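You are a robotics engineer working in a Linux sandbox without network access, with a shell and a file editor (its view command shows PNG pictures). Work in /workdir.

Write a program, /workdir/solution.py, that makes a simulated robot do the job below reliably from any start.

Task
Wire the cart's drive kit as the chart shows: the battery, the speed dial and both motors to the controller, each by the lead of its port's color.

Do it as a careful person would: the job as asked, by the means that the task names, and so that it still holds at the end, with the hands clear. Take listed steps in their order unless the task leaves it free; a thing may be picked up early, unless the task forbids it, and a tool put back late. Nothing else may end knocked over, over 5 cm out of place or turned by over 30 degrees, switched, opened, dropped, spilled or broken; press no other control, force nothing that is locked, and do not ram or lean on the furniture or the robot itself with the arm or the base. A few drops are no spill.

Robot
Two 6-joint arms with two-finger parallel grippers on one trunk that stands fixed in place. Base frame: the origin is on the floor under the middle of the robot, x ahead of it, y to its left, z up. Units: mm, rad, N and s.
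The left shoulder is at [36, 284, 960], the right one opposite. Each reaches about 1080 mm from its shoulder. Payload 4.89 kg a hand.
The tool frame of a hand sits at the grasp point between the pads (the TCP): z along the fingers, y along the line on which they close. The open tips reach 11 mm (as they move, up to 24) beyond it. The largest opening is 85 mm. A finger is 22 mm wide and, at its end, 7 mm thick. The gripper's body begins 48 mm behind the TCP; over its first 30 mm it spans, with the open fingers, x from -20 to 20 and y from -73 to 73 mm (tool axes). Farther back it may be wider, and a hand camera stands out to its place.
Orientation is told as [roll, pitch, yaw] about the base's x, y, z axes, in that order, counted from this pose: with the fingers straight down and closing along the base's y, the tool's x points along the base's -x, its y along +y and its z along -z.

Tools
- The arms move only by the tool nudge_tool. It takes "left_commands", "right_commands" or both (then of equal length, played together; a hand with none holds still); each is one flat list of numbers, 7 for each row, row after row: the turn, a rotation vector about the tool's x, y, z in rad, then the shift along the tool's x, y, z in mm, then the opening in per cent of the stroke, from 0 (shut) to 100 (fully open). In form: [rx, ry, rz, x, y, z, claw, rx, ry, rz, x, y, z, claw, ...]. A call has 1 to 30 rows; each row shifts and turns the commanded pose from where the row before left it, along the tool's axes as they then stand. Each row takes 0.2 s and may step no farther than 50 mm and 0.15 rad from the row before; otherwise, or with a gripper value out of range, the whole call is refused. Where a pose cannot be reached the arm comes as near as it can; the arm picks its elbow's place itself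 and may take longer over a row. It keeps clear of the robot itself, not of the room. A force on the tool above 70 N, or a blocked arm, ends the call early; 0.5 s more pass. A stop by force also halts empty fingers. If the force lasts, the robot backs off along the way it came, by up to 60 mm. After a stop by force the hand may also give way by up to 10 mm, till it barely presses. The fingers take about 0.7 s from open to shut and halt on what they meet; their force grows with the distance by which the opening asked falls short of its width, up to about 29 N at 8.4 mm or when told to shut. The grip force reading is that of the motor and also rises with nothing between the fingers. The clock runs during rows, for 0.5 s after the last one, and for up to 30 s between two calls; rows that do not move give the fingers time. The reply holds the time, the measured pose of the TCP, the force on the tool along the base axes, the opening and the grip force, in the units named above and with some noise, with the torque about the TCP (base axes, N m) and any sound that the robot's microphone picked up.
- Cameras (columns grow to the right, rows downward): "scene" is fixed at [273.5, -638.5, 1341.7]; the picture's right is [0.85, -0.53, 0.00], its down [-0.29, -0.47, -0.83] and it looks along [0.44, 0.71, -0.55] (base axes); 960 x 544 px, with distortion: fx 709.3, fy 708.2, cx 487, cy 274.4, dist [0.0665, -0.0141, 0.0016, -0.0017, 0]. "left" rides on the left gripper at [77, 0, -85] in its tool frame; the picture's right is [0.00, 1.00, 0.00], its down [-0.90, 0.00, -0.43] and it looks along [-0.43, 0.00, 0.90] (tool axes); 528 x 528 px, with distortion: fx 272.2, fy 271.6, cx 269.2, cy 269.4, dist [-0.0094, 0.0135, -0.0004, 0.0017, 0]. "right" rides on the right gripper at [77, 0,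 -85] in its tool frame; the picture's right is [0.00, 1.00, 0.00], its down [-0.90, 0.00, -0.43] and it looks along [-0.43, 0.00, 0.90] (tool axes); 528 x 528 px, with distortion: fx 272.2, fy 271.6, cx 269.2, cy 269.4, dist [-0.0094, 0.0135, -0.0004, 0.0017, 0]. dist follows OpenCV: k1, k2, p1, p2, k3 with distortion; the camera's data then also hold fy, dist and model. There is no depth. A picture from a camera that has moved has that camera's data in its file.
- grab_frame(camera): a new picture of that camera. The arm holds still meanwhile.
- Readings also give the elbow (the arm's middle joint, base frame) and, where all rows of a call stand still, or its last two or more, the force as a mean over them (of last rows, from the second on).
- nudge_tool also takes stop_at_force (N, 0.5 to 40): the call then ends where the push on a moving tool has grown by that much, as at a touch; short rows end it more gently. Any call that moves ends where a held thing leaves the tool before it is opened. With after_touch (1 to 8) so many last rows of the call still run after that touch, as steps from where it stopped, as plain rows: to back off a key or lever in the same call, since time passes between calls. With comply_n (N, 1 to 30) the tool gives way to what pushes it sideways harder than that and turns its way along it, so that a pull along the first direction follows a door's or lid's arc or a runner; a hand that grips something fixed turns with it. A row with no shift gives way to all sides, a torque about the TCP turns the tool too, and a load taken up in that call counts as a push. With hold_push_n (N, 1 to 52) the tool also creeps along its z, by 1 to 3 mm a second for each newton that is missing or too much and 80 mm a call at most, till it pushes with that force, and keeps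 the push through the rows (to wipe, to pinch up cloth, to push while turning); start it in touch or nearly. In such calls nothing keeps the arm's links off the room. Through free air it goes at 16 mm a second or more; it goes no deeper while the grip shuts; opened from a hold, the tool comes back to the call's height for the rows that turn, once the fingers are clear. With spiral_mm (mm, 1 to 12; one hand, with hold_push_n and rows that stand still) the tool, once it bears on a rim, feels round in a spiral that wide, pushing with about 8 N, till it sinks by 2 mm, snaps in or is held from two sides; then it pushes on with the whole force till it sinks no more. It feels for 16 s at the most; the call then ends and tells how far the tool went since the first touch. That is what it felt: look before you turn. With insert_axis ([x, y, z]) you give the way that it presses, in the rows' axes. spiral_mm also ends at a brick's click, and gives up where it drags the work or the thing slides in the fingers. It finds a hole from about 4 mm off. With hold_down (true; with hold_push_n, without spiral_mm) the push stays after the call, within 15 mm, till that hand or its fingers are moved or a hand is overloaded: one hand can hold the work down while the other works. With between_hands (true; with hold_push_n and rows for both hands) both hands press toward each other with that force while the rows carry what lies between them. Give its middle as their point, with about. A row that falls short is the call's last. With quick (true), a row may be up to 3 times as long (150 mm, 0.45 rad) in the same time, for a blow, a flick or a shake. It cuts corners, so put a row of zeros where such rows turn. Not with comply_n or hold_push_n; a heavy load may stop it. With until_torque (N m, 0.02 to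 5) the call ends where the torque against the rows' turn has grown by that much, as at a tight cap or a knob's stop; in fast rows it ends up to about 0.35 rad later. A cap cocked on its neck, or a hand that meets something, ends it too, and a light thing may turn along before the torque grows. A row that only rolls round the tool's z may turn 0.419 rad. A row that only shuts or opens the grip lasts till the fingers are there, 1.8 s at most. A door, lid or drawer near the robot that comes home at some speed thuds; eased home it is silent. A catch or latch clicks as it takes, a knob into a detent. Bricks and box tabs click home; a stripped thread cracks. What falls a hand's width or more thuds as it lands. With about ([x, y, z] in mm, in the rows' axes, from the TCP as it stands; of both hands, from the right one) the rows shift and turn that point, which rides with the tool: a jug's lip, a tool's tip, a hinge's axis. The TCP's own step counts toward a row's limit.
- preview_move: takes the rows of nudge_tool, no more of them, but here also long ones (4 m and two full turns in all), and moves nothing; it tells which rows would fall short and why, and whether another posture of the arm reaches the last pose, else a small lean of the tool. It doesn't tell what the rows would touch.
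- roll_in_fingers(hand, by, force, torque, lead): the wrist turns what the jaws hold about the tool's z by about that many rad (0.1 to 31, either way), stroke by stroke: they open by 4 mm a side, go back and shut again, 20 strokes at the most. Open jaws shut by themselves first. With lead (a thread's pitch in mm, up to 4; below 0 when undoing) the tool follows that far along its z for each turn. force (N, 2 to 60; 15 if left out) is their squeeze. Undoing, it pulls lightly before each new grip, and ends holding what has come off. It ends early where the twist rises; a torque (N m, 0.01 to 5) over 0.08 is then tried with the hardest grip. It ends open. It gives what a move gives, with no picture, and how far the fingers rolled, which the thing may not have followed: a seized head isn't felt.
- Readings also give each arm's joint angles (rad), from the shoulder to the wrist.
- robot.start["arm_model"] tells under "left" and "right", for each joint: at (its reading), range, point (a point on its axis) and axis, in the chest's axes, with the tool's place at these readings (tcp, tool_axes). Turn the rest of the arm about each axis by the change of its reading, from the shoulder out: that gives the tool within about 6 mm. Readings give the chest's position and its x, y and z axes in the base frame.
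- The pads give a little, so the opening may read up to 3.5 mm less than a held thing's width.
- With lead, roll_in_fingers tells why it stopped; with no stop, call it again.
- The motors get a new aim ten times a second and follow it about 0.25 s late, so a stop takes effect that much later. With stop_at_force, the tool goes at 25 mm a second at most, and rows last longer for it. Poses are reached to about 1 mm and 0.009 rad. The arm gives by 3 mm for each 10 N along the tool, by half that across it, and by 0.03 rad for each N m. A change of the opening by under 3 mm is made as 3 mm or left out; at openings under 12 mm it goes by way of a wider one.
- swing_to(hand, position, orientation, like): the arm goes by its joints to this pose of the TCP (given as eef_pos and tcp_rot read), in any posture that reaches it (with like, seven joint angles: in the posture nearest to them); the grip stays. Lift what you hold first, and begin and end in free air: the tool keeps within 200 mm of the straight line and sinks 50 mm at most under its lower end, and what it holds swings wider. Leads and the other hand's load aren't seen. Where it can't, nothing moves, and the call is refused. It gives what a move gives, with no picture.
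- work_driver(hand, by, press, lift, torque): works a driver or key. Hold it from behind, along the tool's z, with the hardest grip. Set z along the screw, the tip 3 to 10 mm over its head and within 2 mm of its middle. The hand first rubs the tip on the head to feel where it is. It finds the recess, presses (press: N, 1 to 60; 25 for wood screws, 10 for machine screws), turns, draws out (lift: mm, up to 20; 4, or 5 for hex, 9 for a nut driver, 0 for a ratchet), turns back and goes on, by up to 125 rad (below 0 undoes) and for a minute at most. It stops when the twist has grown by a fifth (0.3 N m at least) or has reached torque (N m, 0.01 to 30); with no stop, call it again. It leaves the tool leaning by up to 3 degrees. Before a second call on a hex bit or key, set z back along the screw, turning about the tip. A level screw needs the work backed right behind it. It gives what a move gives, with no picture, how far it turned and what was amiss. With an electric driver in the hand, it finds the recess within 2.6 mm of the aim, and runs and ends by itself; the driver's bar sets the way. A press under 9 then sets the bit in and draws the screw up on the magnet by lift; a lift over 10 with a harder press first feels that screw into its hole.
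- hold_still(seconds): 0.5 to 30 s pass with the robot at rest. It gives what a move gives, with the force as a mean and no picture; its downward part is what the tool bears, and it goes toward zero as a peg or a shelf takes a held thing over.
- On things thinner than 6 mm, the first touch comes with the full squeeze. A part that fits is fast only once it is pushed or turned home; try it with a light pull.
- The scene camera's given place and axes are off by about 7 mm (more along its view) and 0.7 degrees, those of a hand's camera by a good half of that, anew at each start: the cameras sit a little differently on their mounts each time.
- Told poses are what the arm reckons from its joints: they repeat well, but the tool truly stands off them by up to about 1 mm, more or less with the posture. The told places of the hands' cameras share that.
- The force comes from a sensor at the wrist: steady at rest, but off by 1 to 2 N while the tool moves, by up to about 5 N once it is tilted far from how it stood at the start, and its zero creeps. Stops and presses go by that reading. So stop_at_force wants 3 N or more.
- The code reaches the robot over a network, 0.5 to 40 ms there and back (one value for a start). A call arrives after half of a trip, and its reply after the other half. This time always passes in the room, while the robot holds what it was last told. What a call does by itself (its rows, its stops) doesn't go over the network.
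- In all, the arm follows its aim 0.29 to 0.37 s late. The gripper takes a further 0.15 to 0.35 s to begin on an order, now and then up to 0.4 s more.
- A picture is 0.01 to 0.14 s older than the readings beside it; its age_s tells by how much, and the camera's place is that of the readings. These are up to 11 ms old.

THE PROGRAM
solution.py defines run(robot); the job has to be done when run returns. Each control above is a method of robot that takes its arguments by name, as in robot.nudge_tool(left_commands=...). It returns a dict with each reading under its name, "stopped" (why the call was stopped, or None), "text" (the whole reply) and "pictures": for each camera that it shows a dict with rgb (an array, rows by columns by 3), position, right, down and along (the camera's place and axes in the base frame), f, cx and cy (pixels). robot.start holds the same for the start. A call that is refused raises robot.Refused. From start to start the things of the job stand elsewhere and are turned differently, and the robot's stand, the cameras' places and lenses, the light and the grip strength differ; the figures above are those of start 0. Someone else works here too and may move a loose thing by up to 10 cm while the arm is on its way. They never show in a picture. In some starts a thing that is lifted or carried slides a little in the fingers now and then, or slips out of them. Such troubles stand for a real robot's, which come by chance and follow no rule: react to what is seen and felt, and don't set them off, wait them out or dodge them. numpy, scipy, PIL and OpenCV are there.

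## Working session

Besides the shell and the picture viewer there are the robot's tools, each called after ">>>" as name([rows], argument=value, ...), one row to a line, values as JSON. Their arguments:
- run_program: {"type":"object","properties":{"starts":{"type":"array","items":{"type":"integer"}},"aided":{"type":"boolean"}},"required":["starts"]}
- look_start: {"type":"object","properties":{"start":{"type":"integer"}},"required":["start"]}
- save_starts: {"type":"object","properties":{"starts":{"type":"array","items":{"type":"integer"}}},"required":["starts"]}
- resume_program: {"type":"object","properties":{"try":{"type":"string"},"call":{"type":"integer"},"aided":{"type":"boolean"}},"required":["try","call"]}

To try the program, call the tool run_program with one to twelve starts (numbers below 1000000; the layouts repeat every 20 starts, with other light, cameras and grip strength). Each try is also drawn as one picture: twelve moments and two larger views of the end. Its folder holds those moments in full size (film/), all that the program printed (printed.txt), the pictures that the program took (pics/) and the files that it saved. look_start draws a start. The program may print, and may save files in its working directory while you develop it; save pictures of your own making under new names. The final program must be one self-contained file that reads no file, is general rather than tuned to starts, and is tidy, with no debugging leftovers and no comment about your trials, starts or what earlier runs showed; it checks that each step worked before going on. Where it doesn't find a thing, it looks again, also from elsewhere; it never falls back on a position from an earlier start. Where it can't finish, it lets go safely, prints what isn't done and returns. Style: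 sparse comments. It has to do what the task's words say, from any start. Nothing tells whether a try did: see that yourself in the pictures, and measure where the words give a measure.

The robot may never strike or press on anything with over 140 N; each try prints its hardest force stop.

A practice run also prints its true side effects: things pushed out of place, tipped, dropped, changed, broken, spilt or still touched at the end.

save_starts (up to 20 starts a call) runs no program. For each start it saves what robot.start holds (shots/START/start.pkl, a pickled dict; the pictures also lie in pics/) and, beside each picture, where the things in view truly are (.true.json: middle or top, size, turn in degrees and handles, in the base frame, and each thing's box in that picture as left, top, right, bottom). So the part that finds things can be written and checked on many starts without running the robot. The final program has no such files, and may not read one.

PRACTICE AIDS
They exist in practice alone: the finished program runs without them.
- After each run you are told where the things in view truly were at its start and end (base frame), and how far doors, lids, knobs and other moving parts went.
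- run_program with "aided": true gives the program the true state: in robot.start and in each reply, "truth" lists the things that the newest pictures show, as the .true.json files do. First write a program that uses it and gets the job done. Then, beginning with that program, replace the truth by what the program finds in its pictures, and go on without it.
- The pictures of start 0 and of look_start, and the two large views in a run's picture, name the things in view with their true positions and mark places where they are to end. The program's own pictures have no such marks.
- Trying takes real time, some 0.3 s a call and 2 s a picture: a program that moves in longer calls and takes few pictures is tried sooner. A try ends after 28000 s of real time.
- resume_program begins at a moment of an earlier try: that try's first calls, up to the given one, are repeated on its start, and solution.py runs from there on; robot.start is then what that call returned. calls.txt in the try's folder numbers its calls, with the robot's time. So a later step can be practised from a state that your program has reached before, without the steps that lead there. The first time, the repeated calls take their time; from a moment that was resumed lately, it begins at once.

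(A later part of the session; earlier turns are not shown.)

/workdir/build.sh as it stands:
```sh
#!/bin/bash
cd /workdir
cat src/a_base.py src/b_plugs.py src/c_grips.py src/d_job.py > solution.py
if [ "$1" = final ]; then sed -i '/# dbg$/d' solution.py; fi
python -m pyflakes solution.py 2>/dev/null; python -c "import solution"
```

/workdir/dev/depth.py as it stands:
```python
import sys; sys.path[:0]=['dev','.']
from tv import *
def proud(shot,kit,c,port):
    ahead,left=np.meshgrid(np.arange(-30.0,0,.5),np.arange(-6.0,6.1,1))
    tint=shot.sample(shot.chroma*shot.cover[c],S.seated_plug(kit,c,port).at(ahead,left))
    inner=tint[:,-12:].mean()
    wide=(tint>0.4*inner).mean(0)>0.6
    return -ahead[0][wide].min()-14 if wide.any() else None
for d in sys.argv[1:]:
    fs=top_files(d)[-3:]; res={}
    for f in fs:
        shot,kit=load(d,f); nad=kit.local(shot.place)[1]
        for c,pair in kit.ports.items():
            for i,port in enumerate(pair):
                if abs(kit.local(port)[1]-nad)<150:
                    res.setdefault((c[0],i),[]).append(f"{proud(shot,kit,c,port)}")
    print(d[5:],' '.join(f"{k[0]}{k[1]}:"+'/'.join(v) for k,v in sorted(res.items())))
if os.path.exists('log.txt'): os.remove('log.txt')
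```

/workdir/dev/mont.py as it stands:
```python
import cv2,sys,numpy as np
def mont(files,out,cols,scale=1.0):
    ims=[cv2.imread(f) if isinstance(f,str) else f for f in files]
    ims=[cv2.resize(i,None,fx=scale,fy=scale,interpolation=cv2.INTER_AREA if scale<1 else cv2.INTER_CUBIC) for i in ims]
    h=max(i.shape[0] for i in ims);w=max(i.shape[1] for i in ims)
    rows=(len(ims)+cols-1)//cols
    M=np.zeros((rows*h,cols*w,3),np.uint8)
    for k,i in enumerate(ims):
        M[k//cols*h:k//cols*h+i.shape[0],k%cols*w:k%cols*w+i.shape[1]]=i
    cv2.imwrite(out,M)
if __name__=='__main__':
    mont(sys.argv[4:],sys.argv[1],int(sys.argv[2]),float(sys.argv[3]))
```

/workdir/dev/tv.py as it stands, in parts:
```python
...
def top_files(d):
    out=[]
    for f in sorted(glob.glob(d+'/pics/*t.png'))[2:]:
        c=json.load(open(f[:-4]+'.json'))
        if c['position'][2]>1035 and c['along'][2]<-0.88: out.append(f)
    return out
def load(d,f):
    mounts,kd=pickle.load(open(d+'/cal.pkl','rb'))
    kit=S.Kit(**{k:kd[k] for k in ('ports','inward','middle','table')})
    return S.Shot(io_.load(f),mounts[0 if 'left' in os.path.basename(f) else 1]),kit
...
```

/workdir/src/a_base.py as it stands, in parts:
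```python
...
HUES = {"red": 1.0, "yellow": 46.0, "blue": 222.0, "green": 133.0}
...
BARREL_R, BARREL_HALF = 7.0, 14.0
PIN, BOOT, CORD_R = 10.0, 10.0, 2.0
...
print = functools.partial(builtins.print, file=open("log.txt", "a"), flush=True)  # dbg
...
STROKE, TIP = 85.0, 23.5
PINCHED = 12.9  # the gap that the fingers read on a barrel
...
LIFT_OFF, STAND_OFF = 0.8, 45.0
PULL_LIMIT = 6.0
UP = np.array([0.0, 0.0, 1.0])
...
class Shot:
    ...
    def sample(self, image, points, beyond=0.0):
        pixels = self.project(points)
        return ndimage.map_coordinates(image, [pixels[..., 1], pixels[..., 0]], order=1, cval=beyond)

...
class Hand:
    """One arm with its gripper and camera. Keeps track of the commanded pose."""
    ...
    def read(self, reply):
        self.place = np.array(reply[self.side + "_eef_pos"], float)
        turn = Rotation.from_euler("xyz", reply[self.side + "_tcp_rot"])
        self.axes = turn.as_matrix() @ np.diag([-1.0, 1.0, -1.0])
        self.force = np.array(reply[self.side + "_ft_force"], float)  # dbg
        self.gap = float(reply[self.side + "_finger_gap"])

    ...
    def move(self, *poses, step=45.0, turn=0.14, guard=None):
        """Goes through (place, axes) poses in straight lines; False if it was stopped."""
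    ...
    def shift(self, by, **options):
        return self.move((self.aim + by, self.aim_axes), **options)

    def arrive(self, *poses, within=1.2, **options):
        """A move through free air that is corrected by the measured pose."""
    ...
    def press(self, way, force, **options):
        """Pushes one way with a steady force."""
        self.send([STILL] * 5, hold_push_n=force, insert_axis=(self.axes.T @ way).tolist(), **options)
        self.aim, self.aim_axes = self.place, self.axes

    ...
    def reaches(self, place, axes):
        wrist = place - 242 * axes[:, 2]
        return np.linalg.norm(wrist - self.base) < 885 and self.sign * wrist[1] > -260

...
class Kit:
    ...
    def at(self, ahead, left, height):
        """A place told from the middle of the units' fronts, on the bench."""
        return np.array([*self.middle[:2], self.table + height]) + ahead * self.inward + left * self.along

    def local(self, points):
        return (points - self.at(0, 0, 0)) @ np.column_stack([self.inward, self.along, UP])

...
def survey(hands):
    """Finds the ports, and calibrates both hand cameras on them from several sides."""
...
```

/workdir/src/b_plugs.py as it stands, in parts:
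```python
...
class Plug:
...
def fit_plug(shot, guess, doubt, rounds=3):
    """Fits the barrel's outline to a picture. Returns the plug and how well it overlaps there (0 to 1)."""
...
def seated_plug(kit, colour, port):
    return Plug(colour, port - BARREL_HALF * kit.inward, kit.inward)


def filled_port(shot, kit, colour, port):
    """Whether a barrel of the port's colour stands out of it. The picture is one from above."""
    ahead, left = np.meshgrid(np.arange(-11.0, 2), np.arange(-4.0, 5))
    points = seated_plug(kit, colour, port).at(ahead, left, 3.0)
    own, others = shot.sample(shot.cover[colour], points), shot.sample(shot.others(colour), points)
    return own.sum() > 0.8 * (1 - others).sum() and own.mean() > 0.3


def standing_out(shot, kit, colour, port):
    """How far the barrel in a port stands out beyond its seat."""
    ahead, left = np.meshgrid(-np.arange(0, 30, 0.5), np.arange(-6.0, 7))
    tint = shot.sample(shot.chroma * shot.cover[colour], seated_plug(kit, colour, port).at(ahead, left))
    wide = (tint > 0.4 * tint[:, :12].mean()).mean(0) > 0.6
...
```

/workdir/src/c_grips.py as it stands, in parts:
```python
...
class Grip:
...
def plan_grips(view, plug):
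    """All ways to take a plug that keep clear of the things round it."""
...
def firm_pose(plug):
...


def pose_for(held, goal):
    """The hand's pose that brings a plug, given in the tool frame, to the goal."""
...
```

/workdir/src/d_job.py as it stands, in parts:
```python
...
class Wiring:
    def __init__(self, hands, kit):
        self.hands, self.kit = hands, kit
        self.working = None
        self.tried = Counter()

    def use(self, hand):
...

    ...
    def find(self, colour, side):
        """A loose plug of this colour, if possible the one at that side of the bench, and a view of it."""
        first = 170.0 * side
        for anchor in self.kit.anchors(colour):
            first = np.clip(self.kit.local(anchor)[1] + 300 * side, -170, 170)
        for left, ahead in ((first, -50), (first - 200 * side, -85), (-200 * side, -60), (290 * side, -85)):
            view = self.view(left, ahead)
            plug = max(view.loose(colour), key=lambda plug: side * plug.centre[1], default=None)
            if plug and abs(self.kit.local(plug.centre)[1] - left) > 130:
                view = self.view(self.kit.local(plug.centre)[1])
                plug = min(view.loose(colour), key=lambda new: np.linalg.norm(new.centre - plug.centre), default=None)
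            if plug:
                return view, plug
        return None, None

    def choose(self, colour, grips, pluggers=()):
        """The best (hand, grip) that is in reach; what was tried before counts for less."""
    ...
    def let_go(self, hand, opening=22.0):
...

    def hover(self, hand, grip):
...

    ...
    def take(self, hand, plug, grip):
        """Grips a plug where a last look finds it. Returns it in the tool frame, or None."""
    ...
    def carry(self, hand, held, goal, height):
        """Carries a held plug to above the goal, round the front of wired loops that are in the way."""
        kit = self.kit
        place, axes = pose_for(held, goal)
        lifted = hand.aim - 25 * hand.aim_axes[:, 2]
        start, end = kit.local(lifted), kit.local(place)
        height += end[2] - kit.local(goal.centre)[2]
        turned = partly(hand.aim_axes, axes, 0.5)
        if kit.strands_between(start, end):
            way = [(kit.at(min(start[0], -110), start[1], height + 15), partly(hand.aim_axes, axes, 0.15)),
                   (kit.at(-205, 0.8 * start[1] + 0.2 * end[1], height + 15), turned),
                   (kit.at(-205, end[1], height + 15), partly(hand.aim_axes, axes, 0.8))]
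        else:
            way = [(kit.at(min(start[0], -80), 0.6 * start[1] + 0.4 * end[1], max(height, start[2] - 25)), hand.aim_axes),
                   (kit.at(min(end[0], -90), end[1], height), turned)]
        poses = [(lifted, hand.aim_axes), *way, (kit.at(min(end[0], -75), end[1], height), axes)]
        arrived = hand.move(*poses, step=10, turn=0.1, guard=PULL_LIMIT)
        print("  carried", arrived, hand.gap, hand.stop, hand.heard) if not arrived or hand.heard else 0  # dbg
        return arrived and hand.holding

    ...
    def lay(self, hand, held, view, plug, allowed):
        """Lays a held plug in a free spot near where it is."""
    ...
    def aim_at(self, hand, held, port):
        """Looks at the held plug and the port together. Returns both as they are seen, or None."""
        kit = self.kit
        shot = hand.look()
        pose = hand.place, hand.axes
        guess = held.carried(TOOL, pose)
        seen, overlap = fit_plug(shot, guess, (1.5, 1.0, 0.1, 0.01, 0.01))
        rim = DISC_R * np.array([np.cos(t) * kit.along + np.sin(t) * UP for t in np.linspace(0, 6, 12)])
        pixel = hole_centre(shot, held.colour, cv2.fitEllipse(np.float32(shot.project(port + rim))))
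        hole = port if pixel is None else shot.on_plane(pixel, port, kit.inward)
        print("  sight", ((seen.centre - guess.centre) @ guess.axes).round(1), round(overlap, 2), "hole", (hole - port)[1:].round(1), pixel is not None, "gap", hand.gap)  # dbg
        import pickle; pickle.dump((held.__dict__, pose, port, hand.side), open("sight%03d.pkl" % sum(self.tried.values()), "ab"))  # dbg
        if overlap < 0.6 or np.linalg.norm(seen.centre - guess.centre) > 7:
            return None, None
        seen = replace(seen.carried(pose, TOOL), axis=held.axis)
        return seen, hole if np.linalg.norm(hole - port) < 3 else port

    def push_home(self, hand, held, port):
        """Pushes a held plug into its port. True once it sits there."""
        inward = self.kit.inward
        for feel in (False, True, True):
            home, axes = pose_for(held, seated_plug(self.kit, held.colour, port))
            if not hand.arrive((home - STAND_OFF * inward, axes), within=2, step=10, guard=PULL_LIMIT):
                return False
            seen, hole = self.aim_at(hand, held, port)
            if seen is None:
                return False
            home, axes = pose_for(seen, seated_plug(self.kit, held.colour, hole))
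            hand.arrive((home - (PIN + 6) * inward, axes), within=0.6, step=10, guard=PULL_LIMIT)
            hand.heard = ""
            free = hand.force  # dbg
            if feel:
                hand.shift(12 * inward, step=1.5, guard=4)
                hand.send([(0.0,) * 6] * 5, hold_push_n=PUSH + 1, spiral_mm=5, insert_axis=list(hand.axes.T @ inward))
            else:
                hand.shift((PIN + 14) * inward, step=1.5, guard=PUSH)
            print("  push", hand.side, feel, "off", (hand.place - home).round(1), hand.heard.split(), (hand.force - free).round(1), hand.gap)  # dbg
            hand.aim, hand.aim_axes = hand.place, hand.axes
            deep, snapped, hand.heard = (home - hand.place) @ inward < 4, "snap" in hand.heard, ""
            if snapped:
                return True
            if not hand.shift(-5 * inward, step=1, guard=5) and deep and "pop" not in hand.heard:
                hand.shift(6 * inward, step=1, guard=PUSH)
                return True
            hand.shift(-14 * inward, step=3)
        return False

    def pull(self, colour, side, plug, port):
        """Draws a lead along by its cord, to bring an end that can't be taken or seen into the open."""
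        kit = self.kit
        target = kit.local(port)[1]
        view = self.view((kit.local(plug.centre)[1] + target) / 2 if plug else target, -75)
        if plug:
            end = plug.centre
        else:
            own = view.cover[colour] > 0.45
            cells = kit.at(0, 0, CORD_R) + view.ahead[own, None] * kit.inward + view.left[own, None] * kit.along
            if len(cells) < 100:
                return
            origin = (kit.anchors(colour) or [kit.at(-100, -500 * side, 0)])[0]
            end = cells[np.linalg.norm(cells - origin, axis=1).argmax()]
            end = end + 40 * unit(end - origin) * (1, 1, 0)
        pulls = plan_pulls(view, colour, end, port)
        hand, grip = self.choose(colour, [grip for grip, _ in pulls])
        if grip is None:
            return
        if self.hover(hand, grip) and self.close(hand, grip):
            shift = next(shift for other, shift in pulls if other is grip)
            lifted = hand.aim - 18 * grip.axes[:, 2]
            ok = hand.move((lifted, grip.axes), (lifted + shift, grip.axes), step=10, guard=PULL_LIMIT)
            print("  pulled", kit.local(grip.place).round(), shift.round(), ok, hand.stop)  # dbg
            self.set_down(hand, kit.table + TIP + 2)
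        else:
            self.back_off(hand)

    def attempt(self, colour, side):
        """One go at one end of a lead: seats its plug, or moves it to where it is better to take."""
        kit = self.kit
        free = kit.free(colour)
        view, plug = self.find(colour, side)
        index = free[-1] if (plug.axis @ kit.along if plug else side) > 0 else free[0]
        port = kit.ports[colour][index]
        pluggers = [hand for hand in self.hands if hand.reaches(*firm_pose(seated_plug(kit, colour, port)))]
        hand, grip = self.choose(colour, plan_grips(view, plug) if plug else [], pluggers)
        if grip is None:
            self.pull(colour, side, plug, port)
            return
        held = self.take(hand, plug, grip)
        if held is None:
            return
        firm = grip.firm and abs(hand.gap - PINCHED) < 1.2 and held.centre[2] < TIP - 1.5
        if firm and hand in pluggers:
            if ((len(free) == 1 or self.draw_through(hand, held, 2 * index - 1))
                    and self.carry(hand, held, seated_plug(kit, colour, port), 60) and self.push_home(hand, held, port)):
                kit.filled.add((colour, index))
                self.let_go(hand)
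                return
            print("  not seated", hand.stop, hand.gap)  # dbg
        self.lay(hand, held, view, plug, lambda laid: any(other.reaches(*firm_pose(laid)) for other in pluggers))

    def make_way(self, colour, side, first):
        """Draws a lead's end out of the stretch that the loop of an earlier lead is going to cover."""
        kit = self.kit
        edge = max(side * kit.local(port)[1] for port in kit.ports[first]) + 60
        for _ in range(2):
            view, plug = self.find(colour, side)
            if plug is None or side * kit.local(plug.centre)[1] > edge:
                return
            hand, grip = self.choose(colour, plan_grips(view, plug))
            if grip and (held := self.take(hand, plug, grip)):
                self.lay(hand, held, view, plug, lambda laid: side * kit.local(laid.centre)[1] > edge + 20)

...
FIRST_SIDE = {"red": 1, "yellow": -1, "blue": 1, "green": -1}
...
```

```bash
cd /workdir && python - <<'E'
D='src/d_job.py'
s=open(D).read()
def sub(old,new):
    global s
    assert s.count(old)==1,old
    s=s.replace(old,new)
def between(a,b,new):
    global s
    i,j=s.index(a),s.index(b) if b else len(s)
    s=s[:i]+new+s[j:]
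sub('''    def __init__(self, hands, kit):
        self.hands, self.kit = hands, kit
        self.working = None
        self.tried = Counter()
''','''    def __init__(self, hands, kit, sounds):
        self.hands, self.kit, self.sounds = hands, kit, sounds
        self.working = None
        self.tried, self.goes = Counter(), Counter()
''')
sub('first = 170.0 * side','first = 200.0 * side')
sub('''print("  carried", arrived, hand.gap, hand.stop, hand.heard) if not arrived or hand.heard else 0  # dbg''','''print("  carry stopped", hand.gap, hand.stop, kit.local(hand.place).round()) if not arrived else 0  # dbg''')
between('    def push_home','    def pull(','''    def press_in(self, hand, home):
        """Presses the held plug in, harder once its pin has entered. True if it snaps home."""
        inward = self.kit.inward
        self.sounds.discard("snap")
        for force in (15, 22, 26):
            hand.press(inward, force)
            print("  %d:" % force, (hand.place - home).round(1), end="")  # dbg
            if (home - hand.place) @ inward > PIN - 3 or (force > 15 and "snap" in self.sounds):
                break
        print("  ", hand.force.round(), hand.side, "snap" in self.sounds or "NO SNAP")  # dbg
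        hand.press(inward, 5)
        return "snap" in self.sounds

    def push_home(self, hand, held, port):
        """Brings a held plug to its port and pushes it in. True once it sits there."""
        inward = self.kit.inward
        for higher in (0.0, 2.5, -2.5):
            home, axes = pose_for(held, seated_plug(self.kit, held.colour, port))
            if not hand.arrive((home - STAND_OFF * inward, axes), within=2, step=10, guard=PULL_LIMIT):
                return False
            seen, hole = self.aim_at(hand, held, port)
            if seen is None:
                return False
            home, axes = pose_for(seen, seated_plug(self.kit, held.colour, hole + higher * UP))
            if not hand.arrive((home - (PIN + 6) * inward, axes), within=0.6, step=10, guard=PULL_LIMIT):
                return False
            hand.shift(12 * inward, step=1.5, guard=4)
            if self.press_in(hand, home):
                return True
            hand.shift(-22 * inward, step=3)
        return False

    def press_again(self, colour, index, out):
        """Takes hold of a plug that stands in its port and presses it home. False if none is there."""
        kit = self.kit
        home, axes = firm_pose(seated_plug(kit, colour, kit.ports[colour][index]))
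        hand = max(self.hands, key=lambda hand: (hand.reaches(home, axes), hand.sign * home[1]))
        grip = Grip(home - max(out, 0) * kit.inward, axes, 22, 2 * BARREL_R, True, 0, ())
        found = False
        if self.hover(hand, grip) and hand.arrive((grip.place, axes), step=5, guard=5):
            hand.grip(0)
            found = abs(hand.gap - PINCHED) < 2
            if found:
                self.press_in(hand, home)
        print("  again", colour, index, out, found)  # dbg
        self.let_go(hand)
        return found

''')
sub('''        firm = grip.firm and abs(hand.gap - PINCHED) < 1.2 and held.centre[2] < TIP - 1.5
''','''        depth = TIP - held.at(-held.centre[0] / held.axis[0])[2]
        firm = grip.firm and abs(hand.gap - PINCHED) < 1.5 and depth > 1.0
        print("  infirm", depth.round(1)) if grip.firm and not firm else 0  # dbg
''')
sub('''    def attempt(self, colour, side):
        """One go at one end of a lead: seats its plug, or moves it to where it is better to take."""
        kit = self.kit
        free = kit.free(colour)
''','''    def attempt(self, colour):
        """One go at one end of a lead: seats its plug, or moves it to where it is better to take."""
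        kit = self.kit
        free = kit.free(colour)
        side = FIRST_SIDE[colour] if len(free) == 2 else 2 * free[0] - 1
''')
sub('''            ok = hand.move((lifted, grip.axes), (lifted + shift, grip.axes), step=10, guard=PULL_LIMIT)
            print("  pulled", kit.local(grip.place).round(), shift.round(), ok, hand.stop)  # dbg''','''            hand.move((lifted, grip.axes), (lifted + shift, grip.axes), step=5, guard=PULL_LIMIT)
            print("  pulled", kit.local(grip.place).round(), shift.round(), hand.stop)  # dbg''')
between('    def make_way',None,'''    def make_way(self, side):
        """Moves plugs that lie close to the units, and the blue one that the red lead's loop would cover."""
        kit = self.kit
        red_end = kit.local(kit.ports["red"][1])[1]

        def awkward(plug, margin=0):
            ahead, left, _ = kit.local(plug.centre)
            return ahead > -50 - margin or (plug.colour == "blue" and side > 0 and left < red_end + 60 + margin)

        for _ in range(4):
            view = self.view(210 * side, -65)
            for plug in view.plugs:
                if side * kit.local(plug.centre)[1] > 60 and awkward(plug):
                    hand, grip = self.choose(plug.colour, plan_grips(view, plug))
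                    if grip:
                        break
            else:
                return
            if held := self.take(hand, plug, grip):
                self.lay(hand, held, view, plug, lambda laid: not awkward(laid, 20))

    def check(self):
        """Looks at every port and notes which hold their plug. True if all plugs were seen to be home."""
        kit = self.kit
        self.sounds.discard("pop")
        right_end, left_end = kit.span
        lefts = np.linspace(right_end + 70, left_end - 70, 3)
        shots = [self.view(left, -40).shot for left in lefts]
        doubtful = []
        for colour, index in product(HUES, (0, 1)):
            port = kit.ports[colour][index]
            shot = shots[np.abs(lefts - kit.local(port)[1]).argmin()]
            if not filled_port(shot, kit, colour, port):
                print("check: empty", colour, index) if (colour, index) in kit.filled else 0  # dbg
                kit.filled.discard((colour, index))
            elif (out := standing_out(shot, kit, colour, port)) > 2 or (colour, index) not in kit.filled:
                doubtful.append((colour, index, out))
        for colour, index, out in doubtful:
            kit.filled.discard((colour, index))
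            if self.press_again(colour, index, out):
                kit.filled.add((colour, index))
        return not doubtful and not any(kit.free(colour) for colour in HUES)

    def work(self):
        for side in (-1, 1):
            self.make_way(side)
        for limit in (9, 14, 19, 24):
            while colour := next((name for name in HUES if self.kit.free(name) and self.goes[name] < limit), None):
                self.goes[colour] += 1
                self.attempt(colour)
                if "pop" in self.sounds:
                    self.check()
            if self.check():
                break
        self.use(None)


def run(robot):
    sounds = set()
    hands = [Hand(robot, side, sounds) for side in ("left", "right")]
    kit = survey(hands)
    if kit is None:
        print("Not done: the eight ports were not all found, so nothing is wired.")
        return
    import pickle; pickle.dump(([h.mount for h in hands], kit.__dict__), open("cal.pkl", "wb"))  # dbg
    job = Wiring(hands, kit, sounds)
    job.work()
    builtins.print("wired", len(kit.filled), "grips", sum(job.tried.values()))  # dbg
    for colour in HUES:
        if kit.free(colour):
            print(f"Not done: the {colour} lead is in {2 - len(kit.free(colour))} of its 2 ports.")
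''')
sub('''        import pickle; pickle.dump((held.__dict__, pose, port, hand.side), open("sight%03d.pkl" % sum(self.tried.values()), "ab"))  # dbg
''','')
open(D,'w').write(s)
E
./build.sh; rm -f log.txt; sed -i 's/{proud(shot,kit,c,port)}/{S.standing_out(shot,kit,c,port)}/' dev/depth.py; python dev/depth.py runs/011_start{14,16} runs/010_start18; python dev/tv.py runs/011_start16 19 22 | cut -c1-100
```

```text
011_start14 b0:0.0 b1:0.5 g0:-0.5 g1:-0.5/-0.5 r0:1.5/0.5 r1:1.5/1.0 y0:0.5 y1:1.0
011_start16 b0:0.5 b1:-0.5 g0:-1.0 g1:-1.0/-0.5 r0:-0.5/-1.0 r1:2.0 y0:-0.5 y1:2.0
010_start18 b0:-1.0 b1:-1.5 g0:1.5 g1:-1.0/-1.0 r0:-2.0/-3.5 r1:2.0 y0:-0.5 y1:-0.5
19 runs/011_start16/pics/312_right.png
   cand red [-73.  29.   7.] 0.46 0.94 [np.float32(0.57), np.float32(0.28)]
   cand blue [-120.   57.    7.] 0.43 0.93 [np.float32(1.47), np.float32(0.17)]
   cand green [-174. -215.    7.] 0.68 0.94 [np.float32(1.43), np.float32(0.1)]
   cand green [-159.  209.    7.] 0.46 0.89 [np.float32(0.0), np.float32(1.43)]
22 runs/011_start16/pics/358_right.png
   cand red [-59. -40.   7.] 0.45 0.92 [np.float32(1.46), np.float32(0.21)]
   cand green [-135.   12.    7.] 0.89 0.94 [np.float32(0.57), np.float32(0.23)]
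```

>>> run_program(starts=[1,3,4,5,6,8])

```text
start 1: the program ran to its end; ended at 543 s after 281 calls; force stops 0; side effects: none; picture: runs/016_start1/film.png
truly, at the start (base frame, mm): red lead middle [677.0, -38.0, 743.0]; red plug middle [678.0, 174.0, 746.0], turned -179.0 degrees; red plug middle [682.0, -249.0, 746.0], turned 1.0 degrees; yellow lead middle [634.0, 79.0, 743.0]; yellow plug middle [622.0, 290.0, 747.0], turned -177.0 degrees; yellow plug middle [647.0, -132.0, 747.0], turned 3.0 degrees; blue lead middle [728.0, 90.0, 743.0]; blue plug middle [713.0, 301.0, 747.0], turned 4.0 degrees; blue plug middle [744.0, -122.0, 747.0], turned 4.0 degrees; green lead middle [601.0, -1.0, 743.0]; green plug middle [582.0, 209.0, 746.0], turned 5.0 degrees; green plug middle [616.0, -213.0, 746.0], turned -175.0 degrees; new bag bracket middle [710.0, 385.0, 765.0], turned -6.0 degrees; star knob middle [625.0, 460.0, 749.0], turned -90.0 degrees
truly, at the end (base frame, mm): red lead middle [666.0, 91.0, 757.0]; red plug middle [776.0, 155.0, 776.0], turned 89.0 degrees; red plug middle [776.0, 53.0, 776.0], turned 92.0 degrees; yellow lead middle [670.0, -86.0, 758.0]; yellow plug middle [776.0, 9.0, 776.0], turned -91.0 degrees; yellow plug middle [776.0, -160.0, 776.0], turned 115.0 degrees; blue lead middle [700.0, 114.0, 755.0]; blue plug middle [776.0, 265.0, 776.0], turned 90.0 degrees; blue plug middle [776.0, -35.0, 776.0], turned 90.0 degrees; green lead middle [671.0, -179.0, 759.0]; green plug middle [776.0, -79.0, 776.0], turned -90.0 degrees; green plug middle [776.0, -265.0, 776.0], turned -90.0 degrees; star knob middle [625.0, 460.0, 749.0], turned -90.0 degrees; new bag bracket middle [710.0, 385.0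, 765.0], turned -6.0 degrees; star knob middle [625.0, 520.0, 749.0], turned -90.0 degrees; clamp plate middle [625.0, 625.0, 744.0], turned -90.0 degrees
wired 8 grips 10

start 3: the program ran to its end; ended at 626 s after 325 calls; force stops 0; side effects: none; picture: runs/016_start3/film.png
truly, at the start (base frame, mm): red lead middle [686.0, 10.0, 743.0]; red plug middle [686.0, 222.0, 746.0], turned -179.0 degrees; red plug middle [691.0, -202.0, 746.0], turned 1.0 degrees; yellow lead middle [619.0, 52.0, 743.0]; yellow plug middle [598.0, 263.0, 747.0], turned -175.0 degrees; yellow plug middle [641.0, -159.0, 747.0], turned 6.0 degrees; blue lead middle [736.0, 11.0, 743.0]; blue plug middle [749.0, 222.0, 747.0], turned -3.0 degrees; blue plug middle [725.0, -201.0, 747.0], turned -3.0 degrees; green lead middle [615.0, 36.0, 744.0]; green plug middle [635.0, 245.0, 746.0], turned -3.0 degrees; green plug middle [581.0, -173.0, 746.0], turned 173.0 degrees; new bag bracket middle [710.0, 385.0, 765.0], turned -6.0 degrees; star knob middle [625.0, 460.0, 749.0], turned -90.0 degrees; star knob middle [625.0, 520.0, 749.0], turned -90.0 degrees
truly, at the end (base frame, mm): red lead middle [666.0, 94.0, 757.0]; red plug middle [776.0, 155.0, 776.0], turned 89.0 degrees; red plug middle [776.0, 53.0, 776.0], turned 90.0 degrees; yellow lead middle [671.0, -90.0, 758.0]; yellow plug middle [776.0, 9.0, 776.0], turned -90.0 degrees; yellow plug middle [776.0, -160.0, 776.0], turned 91.0 degrees; blue lead middle [700.0, 114.0, 755.0]; blue plug middle [776.0, 265.0, 776.0], turned 90.0 degrees; blue plug middle [776.0, -35.0, 776.0], turned 90.0 degrees; green lead middle [670.0, -172.0, 764.0]; green plug middle [776.0, -79.0, 776.0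], turned 88.0 degrees; green plug middle [776.0, -265.0, 776.0], turned 89.0 degrees; new bag bracket middle [710.0, 385.0, 765.0], turned -6.0 degrees; cracked bag bracket middle [840.0, 575.0, 765.0], turned -90.0 degrees; bag rest leaflet middle [1009.0, 585.0, 873.0], turned -90.0 degrees
wired 8 grips 12

start 4: the program ran to its end; ended at 541 s after 273 calls; force stops 0; side effects: none; picture: runs/016_start4/film.png
truly, at the start (base frame, mm): red lead middle [728.0, -81.0, 743.0]; red plug middle [732.0, 131.0, 746.0], turned 180.0 degrees; red plug middle [730.0, -292.0, 746.0], turned 0.0 degrees; yellow lead middle [705.0, -10.0, 743.0]; yellow plug middle [715.0, 201.0, 747.0], turned 177.0 degrees; yellow plug middle [696.0, -222.0, 747.0], turned -3.0 degrees; blue lead middle [785.0, 20.0, 743.0]; blue plug middle [802.0, 231.0, 747.0], turned -5.0 degrees; blue plug middle [768.0, -191.0, 747.0], turned -5.0 degrees; green lead middle [655.0, -83.0, 743.0]; green plug middle [646.0, 128.0, 746.0], turned 2.0 degrees; green plug middle [660.0, -295.0, 746.0], turned -178.0 degrees; new bag bracket middle [760.0, 335.0, 765.0], turned -6.0 degrees; star knob middle [675.0, 410.0, 749.0], turned -90.0 degrees; star knob middle [675.0, 470.0, 749.0], turned -90.0 degrees
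truly, at the end (base frame, mm): red lead middle [716.0, 41.0, 757.0]; red plug middle [826.0, 105.0, 776.0], turned 89.0 degrees; red plug middle [826.0, 3.0, 776.0], turned 91.0 degrees; yellow lead middle [720.0, -137.0, 758.0]; yellow plug middle [826.0, -41.0, 776.0], turned -90.0 degrees; yellow plug middle [826.0, -210.0, 776.0], turned 91.0 degrees; blue lead middle [750.0, 64.0, 755.0]; blue plug middle [826.0, 215.0, 776.0], turned 89.0 degrees; blue plug middle [826.0, -85.0, 776.0], turned 90.0 degrees; green lead middle [721.0, -229.0, 758.0]; green plug middle [826.0, -129.0, 776.0], turned -88.0 degrees; green plug middle [826.0, -315.0, 776.0], turned -91.0 degrees; star knob middle [675.0, 410.0, 749.0], turned -90.0 degrees; new bag bracket middle [760.0, 335.0, 765.0], turned -6.0 degrees; cracked bag bracket middle [890.0, 525.0, 765.0], turned -90.0 degrees
wired 8 grips 10

start 5: the program ran to its end; ended at 528 s after 273 calls; force stops 0; side effects: none; picture: runs/016_start5/film.png
truly, at the start (base frame, mm): red lead middle [679.0, -65.0, 744.0]; red plug middle [661.0, 146.0, 746.0], turned -176.0 degrees; red plug middle [700.0, -276.0, 746.0], turned 2.0 degrees; yellow lead middle [667.0, -174.0, 743.0]; yellow plug middle [663.0, 37.0, 746.0], turned -177.0 degrees; yellow plug middle [670.0, -385.0, 746.0], turned 0.0 degrees; blue lead middle [732.0, -130.0, 743.0]; blue plug middle [753.0, 80.0, 747.0], turned -6.0 degrees; blue plug middle [711.0, -341.0, 747.0], turned -6.0 degrees; green lead middle [607.0, -164.0, 743.0]; green plug middle [613.0, 48.0, 746.0], turned -2.0 degrees; green plug middle [597.0, -375.0, 746.0], turned 178.0 degrees; new bag bracket middle [710.0, 285.0, 765.0], turned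 -6.0 degrees; star knob middle [625.0, 360.0, 749.0], turned -90.0 degrees; star knob middle [625.0, 420.0, 749.0], turned -90.0 degrees
truly, at the end (base frame, mm): red lead middle [667.0, -13.0, 756.0]; red plug middle [776.0, 55.0, 776.0], turned 90.0 degrees; red plug middle [775.0, -47.0, 775.0], turned 97.0 degrees; yellow lead middle [670.0, -188.0, 758.0]; yellow plug middle [776.0, -91.0, 776.0], turned -90.0 degrees; yellow plug middle [776.0, -260.0, 776.0], turned 90.0 degrees; blue lead middle [700.0, 14.0, 755.0]; blue plug middle [776.0, 165.0, 776.0], turned 90.0 degrees; blue plug middle [776.0, -135.0, 776.0], turned 91.0 degrees; green lead middle [670.0, -280.0, 758.0]; green plug middle [776.0, -180.0, 776.0], turned -87.0 degrees; green plug middle [776.0, -365.0, 776.0], turned -91.0 degrees; star knob middle [625.0, 420.0, 749.0], turned -90.0 degrees; star knob middle [625.0, 360.0, 749.0], turned -90.0 degrees; clamp plate middle [625.0, 525.0, 744.0], turned -90.0 degrees; new bag bracket middle [710.0, 285.0, 765.0], turned -6.0 degrees
wired 8 grips 10

start 6: the program ran to its end; ended at 641 s after 324 calls; force stops 0; side effects: none; picture: runs/016_start6/film.png
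truly, at the start (base frame, mm): red lead middle [748.0, -30.0, 743.0]; red plug middle [752.0, 182.0, 746.0], turned 180.0 degrees; red plug middle [749.0, -242.0, 746.0], turned 0.0 degrees; yellow lead middle [709.0, -193.0, 744.0]; yellow plug middle [668.0, 15.0, 746.0], turned 9.0 degrees; yellow plug middle [746.0, -401.0, 746.0], turned -170.0 degrees; blue lead middle [698.0, -120.0, 743.0]; blue plug middle [715.0, 84.0, 747.0], turned -172.0 degrees; blue plug middle [678.0, -326.0, 747.0], turned 2.0 degrees; green lead middle [603.0, -164.0, 743.0]; green plug middle [591.0, 47.0, 746.0], turned 3.0 degrees; green plug middle [612.0, -376.0, 746.0], turned -177.0 degrees; new bag bracket middle [710.0, 285.0, 765.0], turned -6.0 degrees; star knob middle [625.0, 360.0, 749.0], turned -90.0 degrees; star knob middle [625.0, 420.0, 749.0], turned -90.0 degrees
truly, at the end (base frame, mm): red lead middle [673.0, -26.0, 756.0]; red plug middle [776.0, 55.0, 776.0], turned 90.0 degrees; red plug middle [776.0, -47.0, 776.0], turned 90.0 degrees; yellow lead middle [669.0, -186.0, 757.0]; yellow plug middle [776.0, -91.0, 776.0], turned -87.0 degrees; yellow plug middle [776.0, -260.0, 776.0], turned -92.0 degrees; blue lead middle [696.0, 13.0, 760.0]; blue plug middle [776.0, 165.0, 776.0], turned -89.0 degrees; blue plug middle [776.0, -135.0, 776.0], turned -90.0 degrees; green lead middle [670.0, -280.0, 757.0]; green plug middle [776.0, -179.0, 776.0], turned -87.0 degrees; green plug middle [775.0, -365.0, 775.0], turned -97.0 degrees; star knob middle [625.0, 360.0, 749.0], turned -90.0 degrees; new bag bracket middle [710.0, 285.0, 765.0], turned -6.0 degrees; cracked bag bracket middle [840.0, 475.0, 765.0], turned -90.0 degrees; bag rest leaflet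 middle [1009.0, 485.0, 873.0], turned -90.0 degrees
wired 8 grips 14

start 8: the program ran to its end; ended at 683 s after 367 calls; force stops 0; side effects: none; picture: runs/016_start8/film.png
truly, at the start (base frame, mm): red lead middle [776.0, 30.0, 743.0]; red plug middle [804.0, 240.0, 746.0], turned 173.0 degrees; red plug middle [752.0, -180.0, 746.0], turned -7.0 degrees; yellow lead middle [720.0, 1.0, 743.0]; yellow plug middle [746.0, 211.0, 747.0], turned 173.0 degrees; yellow plug middle [694.0, -210.0, 747.0], turned -7.0 degrees; blue lead middle [746.0, -68.0, 743.0]; blue plug middle [755.0, 143.0, 747.0], turned -2.0 degrees; blue plug middle [738.0, -280.0, 747.0], turned -2.0 degrees; green lead middle [643.0, -45.0, 743.0]; green plug middle [650.0, 166.0, 746.0], turned -2.0 degrees; green plug middle [633.0, -257.0, 746.0], turned 178.0 degrees; new bag bracket middle [760.0, 335.0, 765.0], turned -6.0 degrees; star knob middle [675.0, 410.0, 749.0], turned -90.0 degrees; star knob middle [675.0, 470.0, 749.0], turned -90.0 degrees
truly, at the end (base frame, mm): red lead middle [725.0, 23.0, 759.0]; red plug middle [826.0, 105.0, 776.0], turned 89.0 degrees; red plug middle [826.0, 2.0, 776.0], turned -90.0 degrees; yellow lead middle [721.0, -141.0, 758.0]; yellow plug middle [826.0, -41.0, 776.0], turned -90.0 degrees; yellow plug middle [826.0, -210.0, 776.0], turned -90.0 degrees; blue lead middle [748.0, 64.0, 764.0]; blue plug middle [826.0, 215.0, 776.0], turned 90.0 degrees; blue plug middle [826.0, -85.0, 776.0], turned 90.0 degrees; green lead middle [720.0, -229.0, 758.0]; green plug middle [826.0, -129.0, 776.0], turned -90.0 degrees; green plug middle [825.0, -315.0, 775.0], turned -97.0 degrees; star knob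 middle [675.0, 410.0, 749.0], turned -90.0 degrees; new bag bracket middle [760.0, 335.0, 765.0], turned -6.0 degrees; cracked bag bracket middle [890.0, 525.0, 765.0], turned -90.0 degrees
wired 8 grips 13
```

```bash
cd /workdir && cat > dev/lg.sh <<'E'
#!/bin/bash
for d in "$@"; do echo "== $d"; grep -E "NO SNAP|pop|thud|check|not |no grip|pulled|stopped|infirm|again|REFUSED|26:|Not done|left the" $d/log.txt | cut -c1-150; done
E
chmod +x dev/lg.sh; dev/lg.sh runs/016_*; grep -h "15:" runs/016_start5/log.txt runs/016_start1/log.txt | cut -c1-120
```

```text
== runs/016_start1
== runs/016_start3
  no grip
  pulled [-207. -107.   24.] [  47. -160.    0.] None
== runs/016_start4
== runs/016_start5
== runs/016_start6
  hover [-1.  -2.3 -0. ] 0.7 0.95  touch True past -7.4  not taken
== runs/016_start8
  15: [-3.9  0.   1.7]  22: [-3.3  0.   2. ]  26: [-2.9  0.   2. ]   [-26.  -5.   7.] right NO SNAP
  15: [-4.6  0.3 -0.4]  22: [-4.   0.3 -0.4]  26: [-3.7  0.4 -0.4]   [-25.  -4.   4.] right NO SNAP
  15: [-6.8  0.3  0.5]  22: [-6.7  0.5  0.7]  26: [-6.6  0.6  0.8]   [-26.  -4.   4.] right NO SNAP
  not seated None 12.9
  infirm 0.9
  15: [-4.   0.   0.5]   <heard: snap>  22: [1.3 0.  0.7]   [-20.   5.   3.] left True
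  15: [-4.2  0.7 -0.2]   <heard: snap>  22: [ 0.5  1.  -0. ]   [-18.  -0.   2.] right True
  15: [-3.   0.9  0.6]   <heard: snap>  22: [2.2 0.7 0.8]   [-17.   2.   4.] right True
  15: [-4.3  0.1  0.9]   <heard: snap>  22: [0.9 0.1 0.9]   [-21.   4.   4.] left True
  15: [-2.8 -0.3  0.3]   <heard: snap>  22: [ 2.  -0.1  0.5]   [-19.   3.   3.] left True
  15: [-3.5  0.   0.3]   <heard: snap>  22: [ 1.5 -0.1  0.4]   [-21.   8.   4.] left True
  15: [-3.2  0.5  0.2]   <heard: snap>  22: [2.  0.5 0.2]   [-16.   0.   2.] right True
  15: [-3.3  1.1  0.2]   <heard: snap>  22: [1.5 1.1 0.5]   [-17.   3.   4.] right True
  15: [-3.2 -0.   0.7]   <heard: snap>  22: [1.6 0.1 0.7]   [-20.   5.   6.] left True
  15: [-4.5  0.5  0.2]   <heard: snap>  22: [0.7 0.6 0.4]   [-19.  -4.   4.] right True
  15: [-3.2 -0.   0.1]   <heard: snap>  22: [1.8 0.1 0.3]   [-17.  -2.   4.] right True
  15: [-4.1  0.6  1. ]   <heard: snap>  22: [0.9 0.7 0.8]   [-20.   6.   5.] left True
  15: [-2.7  0.2  0.3]   <heard: snap>  22: [2.4 0.1 0.3]   [-20.   1.   8.] left True
  15: [-3.1  0.4  0.5]   <heard: snap>  22: [1.9 0.3 0.8]   [-21.   7.   4.] left True
  15: [-3.3 -0.1  1. ]   <heard: snap>  22: [ 1.7 -0.2  1.1]   [-16.  -0.   5.] right True
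  15: [-3.1  0.1  0.3]   <heard: snap>  22: [1.8 0.1 0.3]   [-22.   5.   5.] left True
```

```bash
cd /workdir && python - <<'E'
import sys; sys.path[:0]=['dev','.']
from tv import *
out=[]
for d,k in (('runs/016_start1',-3),('runs/016_start5',-2),('runs/016_start6',-3),('runs/016_start8',-3)):
    f=top_files(d)[k]; im=cv2.imread(f).astype(float); im=np.clip(im*150/np.percentile(im[:300],70),0,255).astype('uint8')
    out.append(cv2.resize(im[100:310,90:440][::-1,::-1],None,fx=2,fy=2,interpolation=cv2.INTER_CUBIC))
mont(out,'v/a.jpg',2,1)
E
rm -f log.txt
```

```text
(no output)
```

View /workdir/v/a.jpg

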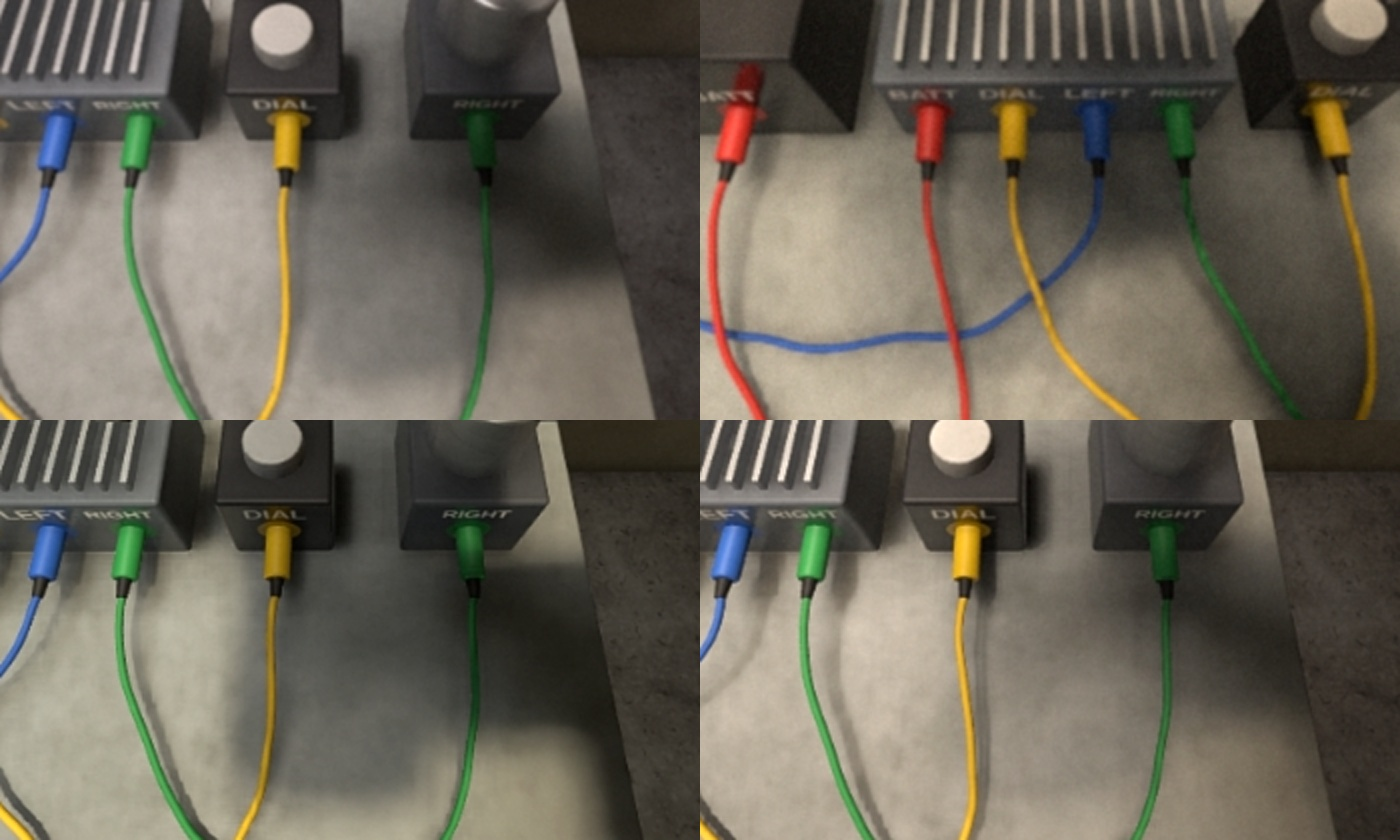

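```bash
cd /workdir && grep -n -B8 -A16 -m1 "NO SNAP" runs/016_start8/log.txt | cut -c1-170; ls runs/016_start8/pics | grep png | sed -n '22,50p' | tr '\n' ' '
```

```text
16-view right -138 [('r', -51, -179, -64), ('y', -149, -153, -97), ('b', -100, -144, -81), ('g', -207, -200, -92)]
17-  red right grip (-3, 0, 15, False) 19 False 4.7
18-  hover [-0.3  1.6 -0. ] -0.4 0.95  touch True past -0.5  gap 13.5 [0.  0.2 0.8]
19-  lay (array([ -75., -203.,    7.]), -64)
20-view right -138 [('r', -79, -202, -77), ('y', -149, -152, -97), ('b', -95, -143, -94), ('g', -207, -200, -92)]
21-  red right grip (-7, 10, 0, False) 22 True 7.3
22-  hover [-0.1  1.2 -0. ] -0.3 0.94  touch True past -1.2  gap 12.9 [-0.2 -0.1  0.4]
23-  sight [-0.8  0.1 -0. ] 0.88 hole [0.1 0.5] True gap 12.9
24:  15: [-3.9  0.   1.7]  22: [-3.3  0.   2. ]  26: [-2.9  0.   2. ]   [-26.  -5.   7.] right NO SNAP
25-  sight [-1.4  0.1 -0. ] 0.89 hole [0.1 0.3] True gap 12.9
26-  15: [-4.6  0.3 -0.4]  22: [-4.   0.3 -0.4]  26: [-3.7  0.4 -0.4]   [-25.  -4.   4.] right NO SNAP
27-  sight [-1.   0.1 -0. ] 0.88 hole [0.  0.5] True gap 12.9
28-  15: [-6.8  0.3  0.5]  22: [-6.7  0.5  0.7]  26: [-6.6  0.6  0.8]   [-26.  -4.   4.] right NO SNAP
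29-  not seated None 12.9
30-  lay (array([-75.,  67.,   7.]), 0)
31-view right -138 [('r', -77, 65, 22), ('y', -149, -153, -96), ('b', -96, -143, -93), ('g', -207, -201, -92)]
32-view left 65 [('r', -76, 66, 23), ('y', -97, 269, 86), ('y', -149, -152, -96), ('b', -167, 275, 103), ('b', -96, -143, -93), ('g', -190, 225, 88)]
33-  red left grip (1, 10, 0, False) 22 True 7.3
34-  hover [-0.1  0.5 -0. ] 0.4 0.94  touch True past 0.4  gap 12.9 [-0.4 -0.4  0.6]
35-  sight [ 0.9 -0.3 -0. ] 0.93 hole [0. 0.] True gap 12.9
36-  15: [-4.  -0.5  0.7]   <heard: snap>  22: [ 1.4 -0.5  0.5]   [-17.   1.   5.] left True
37-view right -200 [('y', -150, -152, -96), ('b', -96, -143, -94), ('g', -207, -200, -92)]
38-  yellow right grip (-3, 10, 0, False) 22 True 7.7
39-  hover [-0.8  1.9 -0. ] -1.9 0.93  touch True past -1.0  gap 12.9 [ 0.  -0.2  0.4]
40-  through -151 -418
053_right.png 057_left.png 060_left.png 077_left.png 080_left.png 097_left.png 099_left.png 102_left.png 111_left.png 126_right.png 129_right.png 145_right.png 148_right.png 159_right.png 172_right.png 183_right.png 201_right.png 205_left.png 208_left.png 218_left.png 230_right.png 233_right.png 247_right.png 260_left.png 262_left.png 266_left.png 280_left.png 283_left.png 285_left.png 
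```

```bash
cd /workdir && python - <<'E'
import cv2,numpy as np
def g(n):
    im=cv2.imread(f'/workdir/runs/016_start8/pics/{n}.png').astype(float); return np.clip(im*150/np.percentile(im[:300],70),0,255).astype('uint8')
ims=[g(n) for n in ('148_right','159_right','183_right','218_left','247_right')]
cv2.imwrite('/workdir/v/a.jpg',np.hstack([cv2.resize(i[210:420,215:325],None,fx=2.6,fy=2.6,interpolation=cv2.INTER_CUBIC) for i in ims]))
E
```

```text
(no output)
```

View /workdir/v/a.jpg

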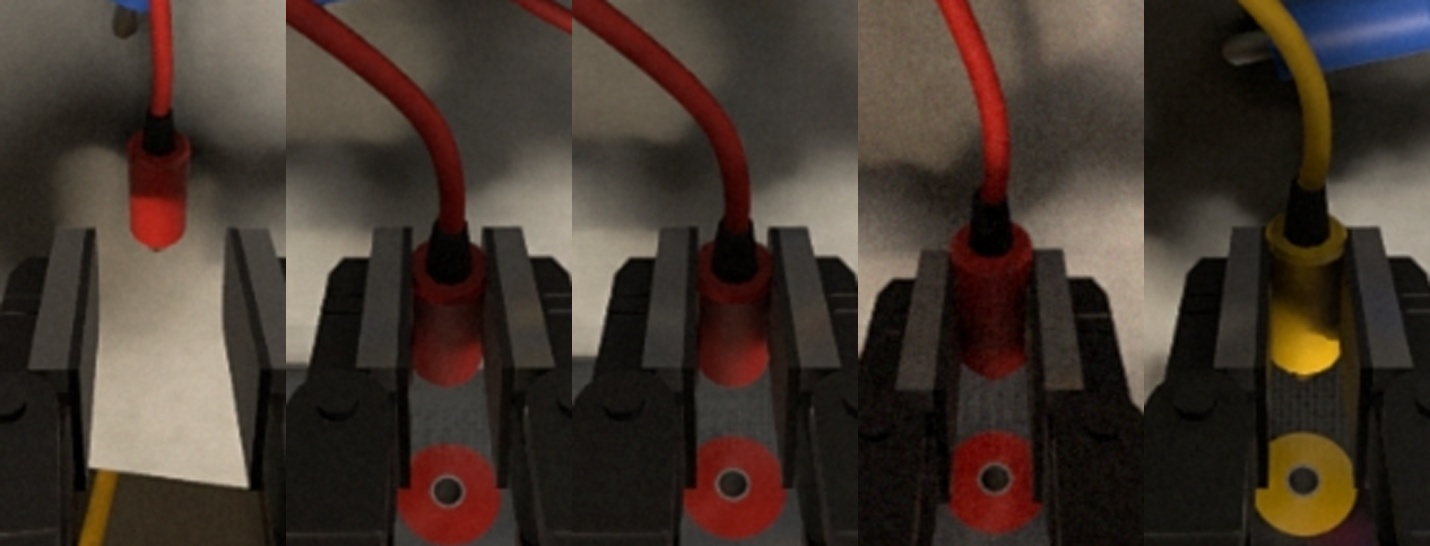

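```bash
cd /workdir && cat > dev/pitch.py <<'E'
import sys; sys.path[:0]=['dev','.']
from tv import *
def sights(d):
    for f in sorted(glob.glob(d+'/pics/*t.png'))[20:]:
        shot,kit=load(d,f) if (lambda c: 850<c['position'][2]<880 and abs(c['right'][1])>.99 and c['along'][0]>.5)(json.load(open(f[:-4]+'.json'))) else (None,None)
        if shot is None: continue
        a,l,h=kit.local(shot.place)
        for c,pair in kit.ports.items():
            for port in pair:
                if abs(kit.local(port)[1]-l)<4 and -165<a<-135:
                    g=S.seated_plug(kit,c,port); g=S.Plug(c,g.centre-45*kit.inward,g.axis)
                    yield f,shot,kit,g
def cord_start(shot,p):
    ahead,left=np.meshgrid(-np.arange(10,40,.25),np.arange(-1.5,1.6,.5))
    t=shot.sample(shot.cover[p.colour]*shot.chroma,p.at(ahead,left)).mean(0)
    k=np.argmin(t[:70]); top=t[k:k+50].max()
    return 10+.25*(k+np.argmax(t[k:]>.5*(top+t[k]))), t[k]/top
if __name__=='__main__':
  for d in sys.argv[1:]:
    out=[]
    for f,shot,kit,g in sights(d):
        p0,o0=S.fit_plug(shot,g,(1.5,1,.1,.01,.01))
        p,o=S.fit_plug(shot,g,(2,1,.3,.01,.2))
        cs,q=cord_start(shot,p0)
        out.append(f"{os.path.basename(f)[:5]}{g.colour[0]} {np.degrees(p.pitch):.0f}/{cs:.1f}")
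    print(d[5:],' | '.join(out))
  if os.path.exists('log.txt'): os.remove('log.txt')
E
python dev/pitch.py runs/016_* runs/011_start{16,14}
```

```text
016_start1 199_ly -1/23.5 | 247_lb 2/24.0
016_start3 093_lr 1/24.2 | 120_rr -2/23.8 | 150_ry 38/24.2 | 216_ly -3/24.2 | 239_lb 5/24.0 | 264_lb 3/23.8 | 293_rg 5/24.2 | 351_rg 0/23.2
016_start4 114_lr 2/24.8 | 142_rr -1/24.0 | 171_ry 0/24.8 | 200_ly -2/24.2 | 224_lb 5/24.2 | 246_lb 3/24.2 | 272_rg 3/24.0 | 296_rg 1/24.5
016_start5 092_lr -1/24.0 | 136_rr -0/25.2 | 165_ry 0/25.0 | 192_ly -2/24.2 | 216_lb 2/24.0 | 239_lb 1/24.0 | 295_rg 3/24.5
016_start6 146_lr 3/24.5 | 172_rr 0/24.0 | 198_ry 2/25.0 | 254_ly -1/25.0 | 277_lb 6/24.5 | 299_lb 0/24.0 | 325_rg 7/26.0 | 352_rg 3/24.0
016_start8 111_lr 0/24.8 | 172_rr -8/20.2 | 218_lr -5/23.2 | 294_ly -5/24.0 | 316_lb 6/23.8 | 340_lb 4/23.8 | 366_rg 8/26.2
011_start16 075_lr 3/24.5 | 117_rr -7/21.5 | 126_rr -7/21.5 | 155_ry 3/25.2 | 208_ly -2/23.5 | 245_lb 5/24.2 | 324_rb -2/23.5 | 347_rg 7/25.8 | 399_lg 2/24.8 | 490_rr -3/23.0 | 542_ry 1/24.0 | 584_lb 3/23.5
011_start14 088_lr 1/24.0 | 203_ly -1/23.5 | 238_lb 6/24.5 | 276_lb 2/23.8 | 356_lg 1/23.0
```

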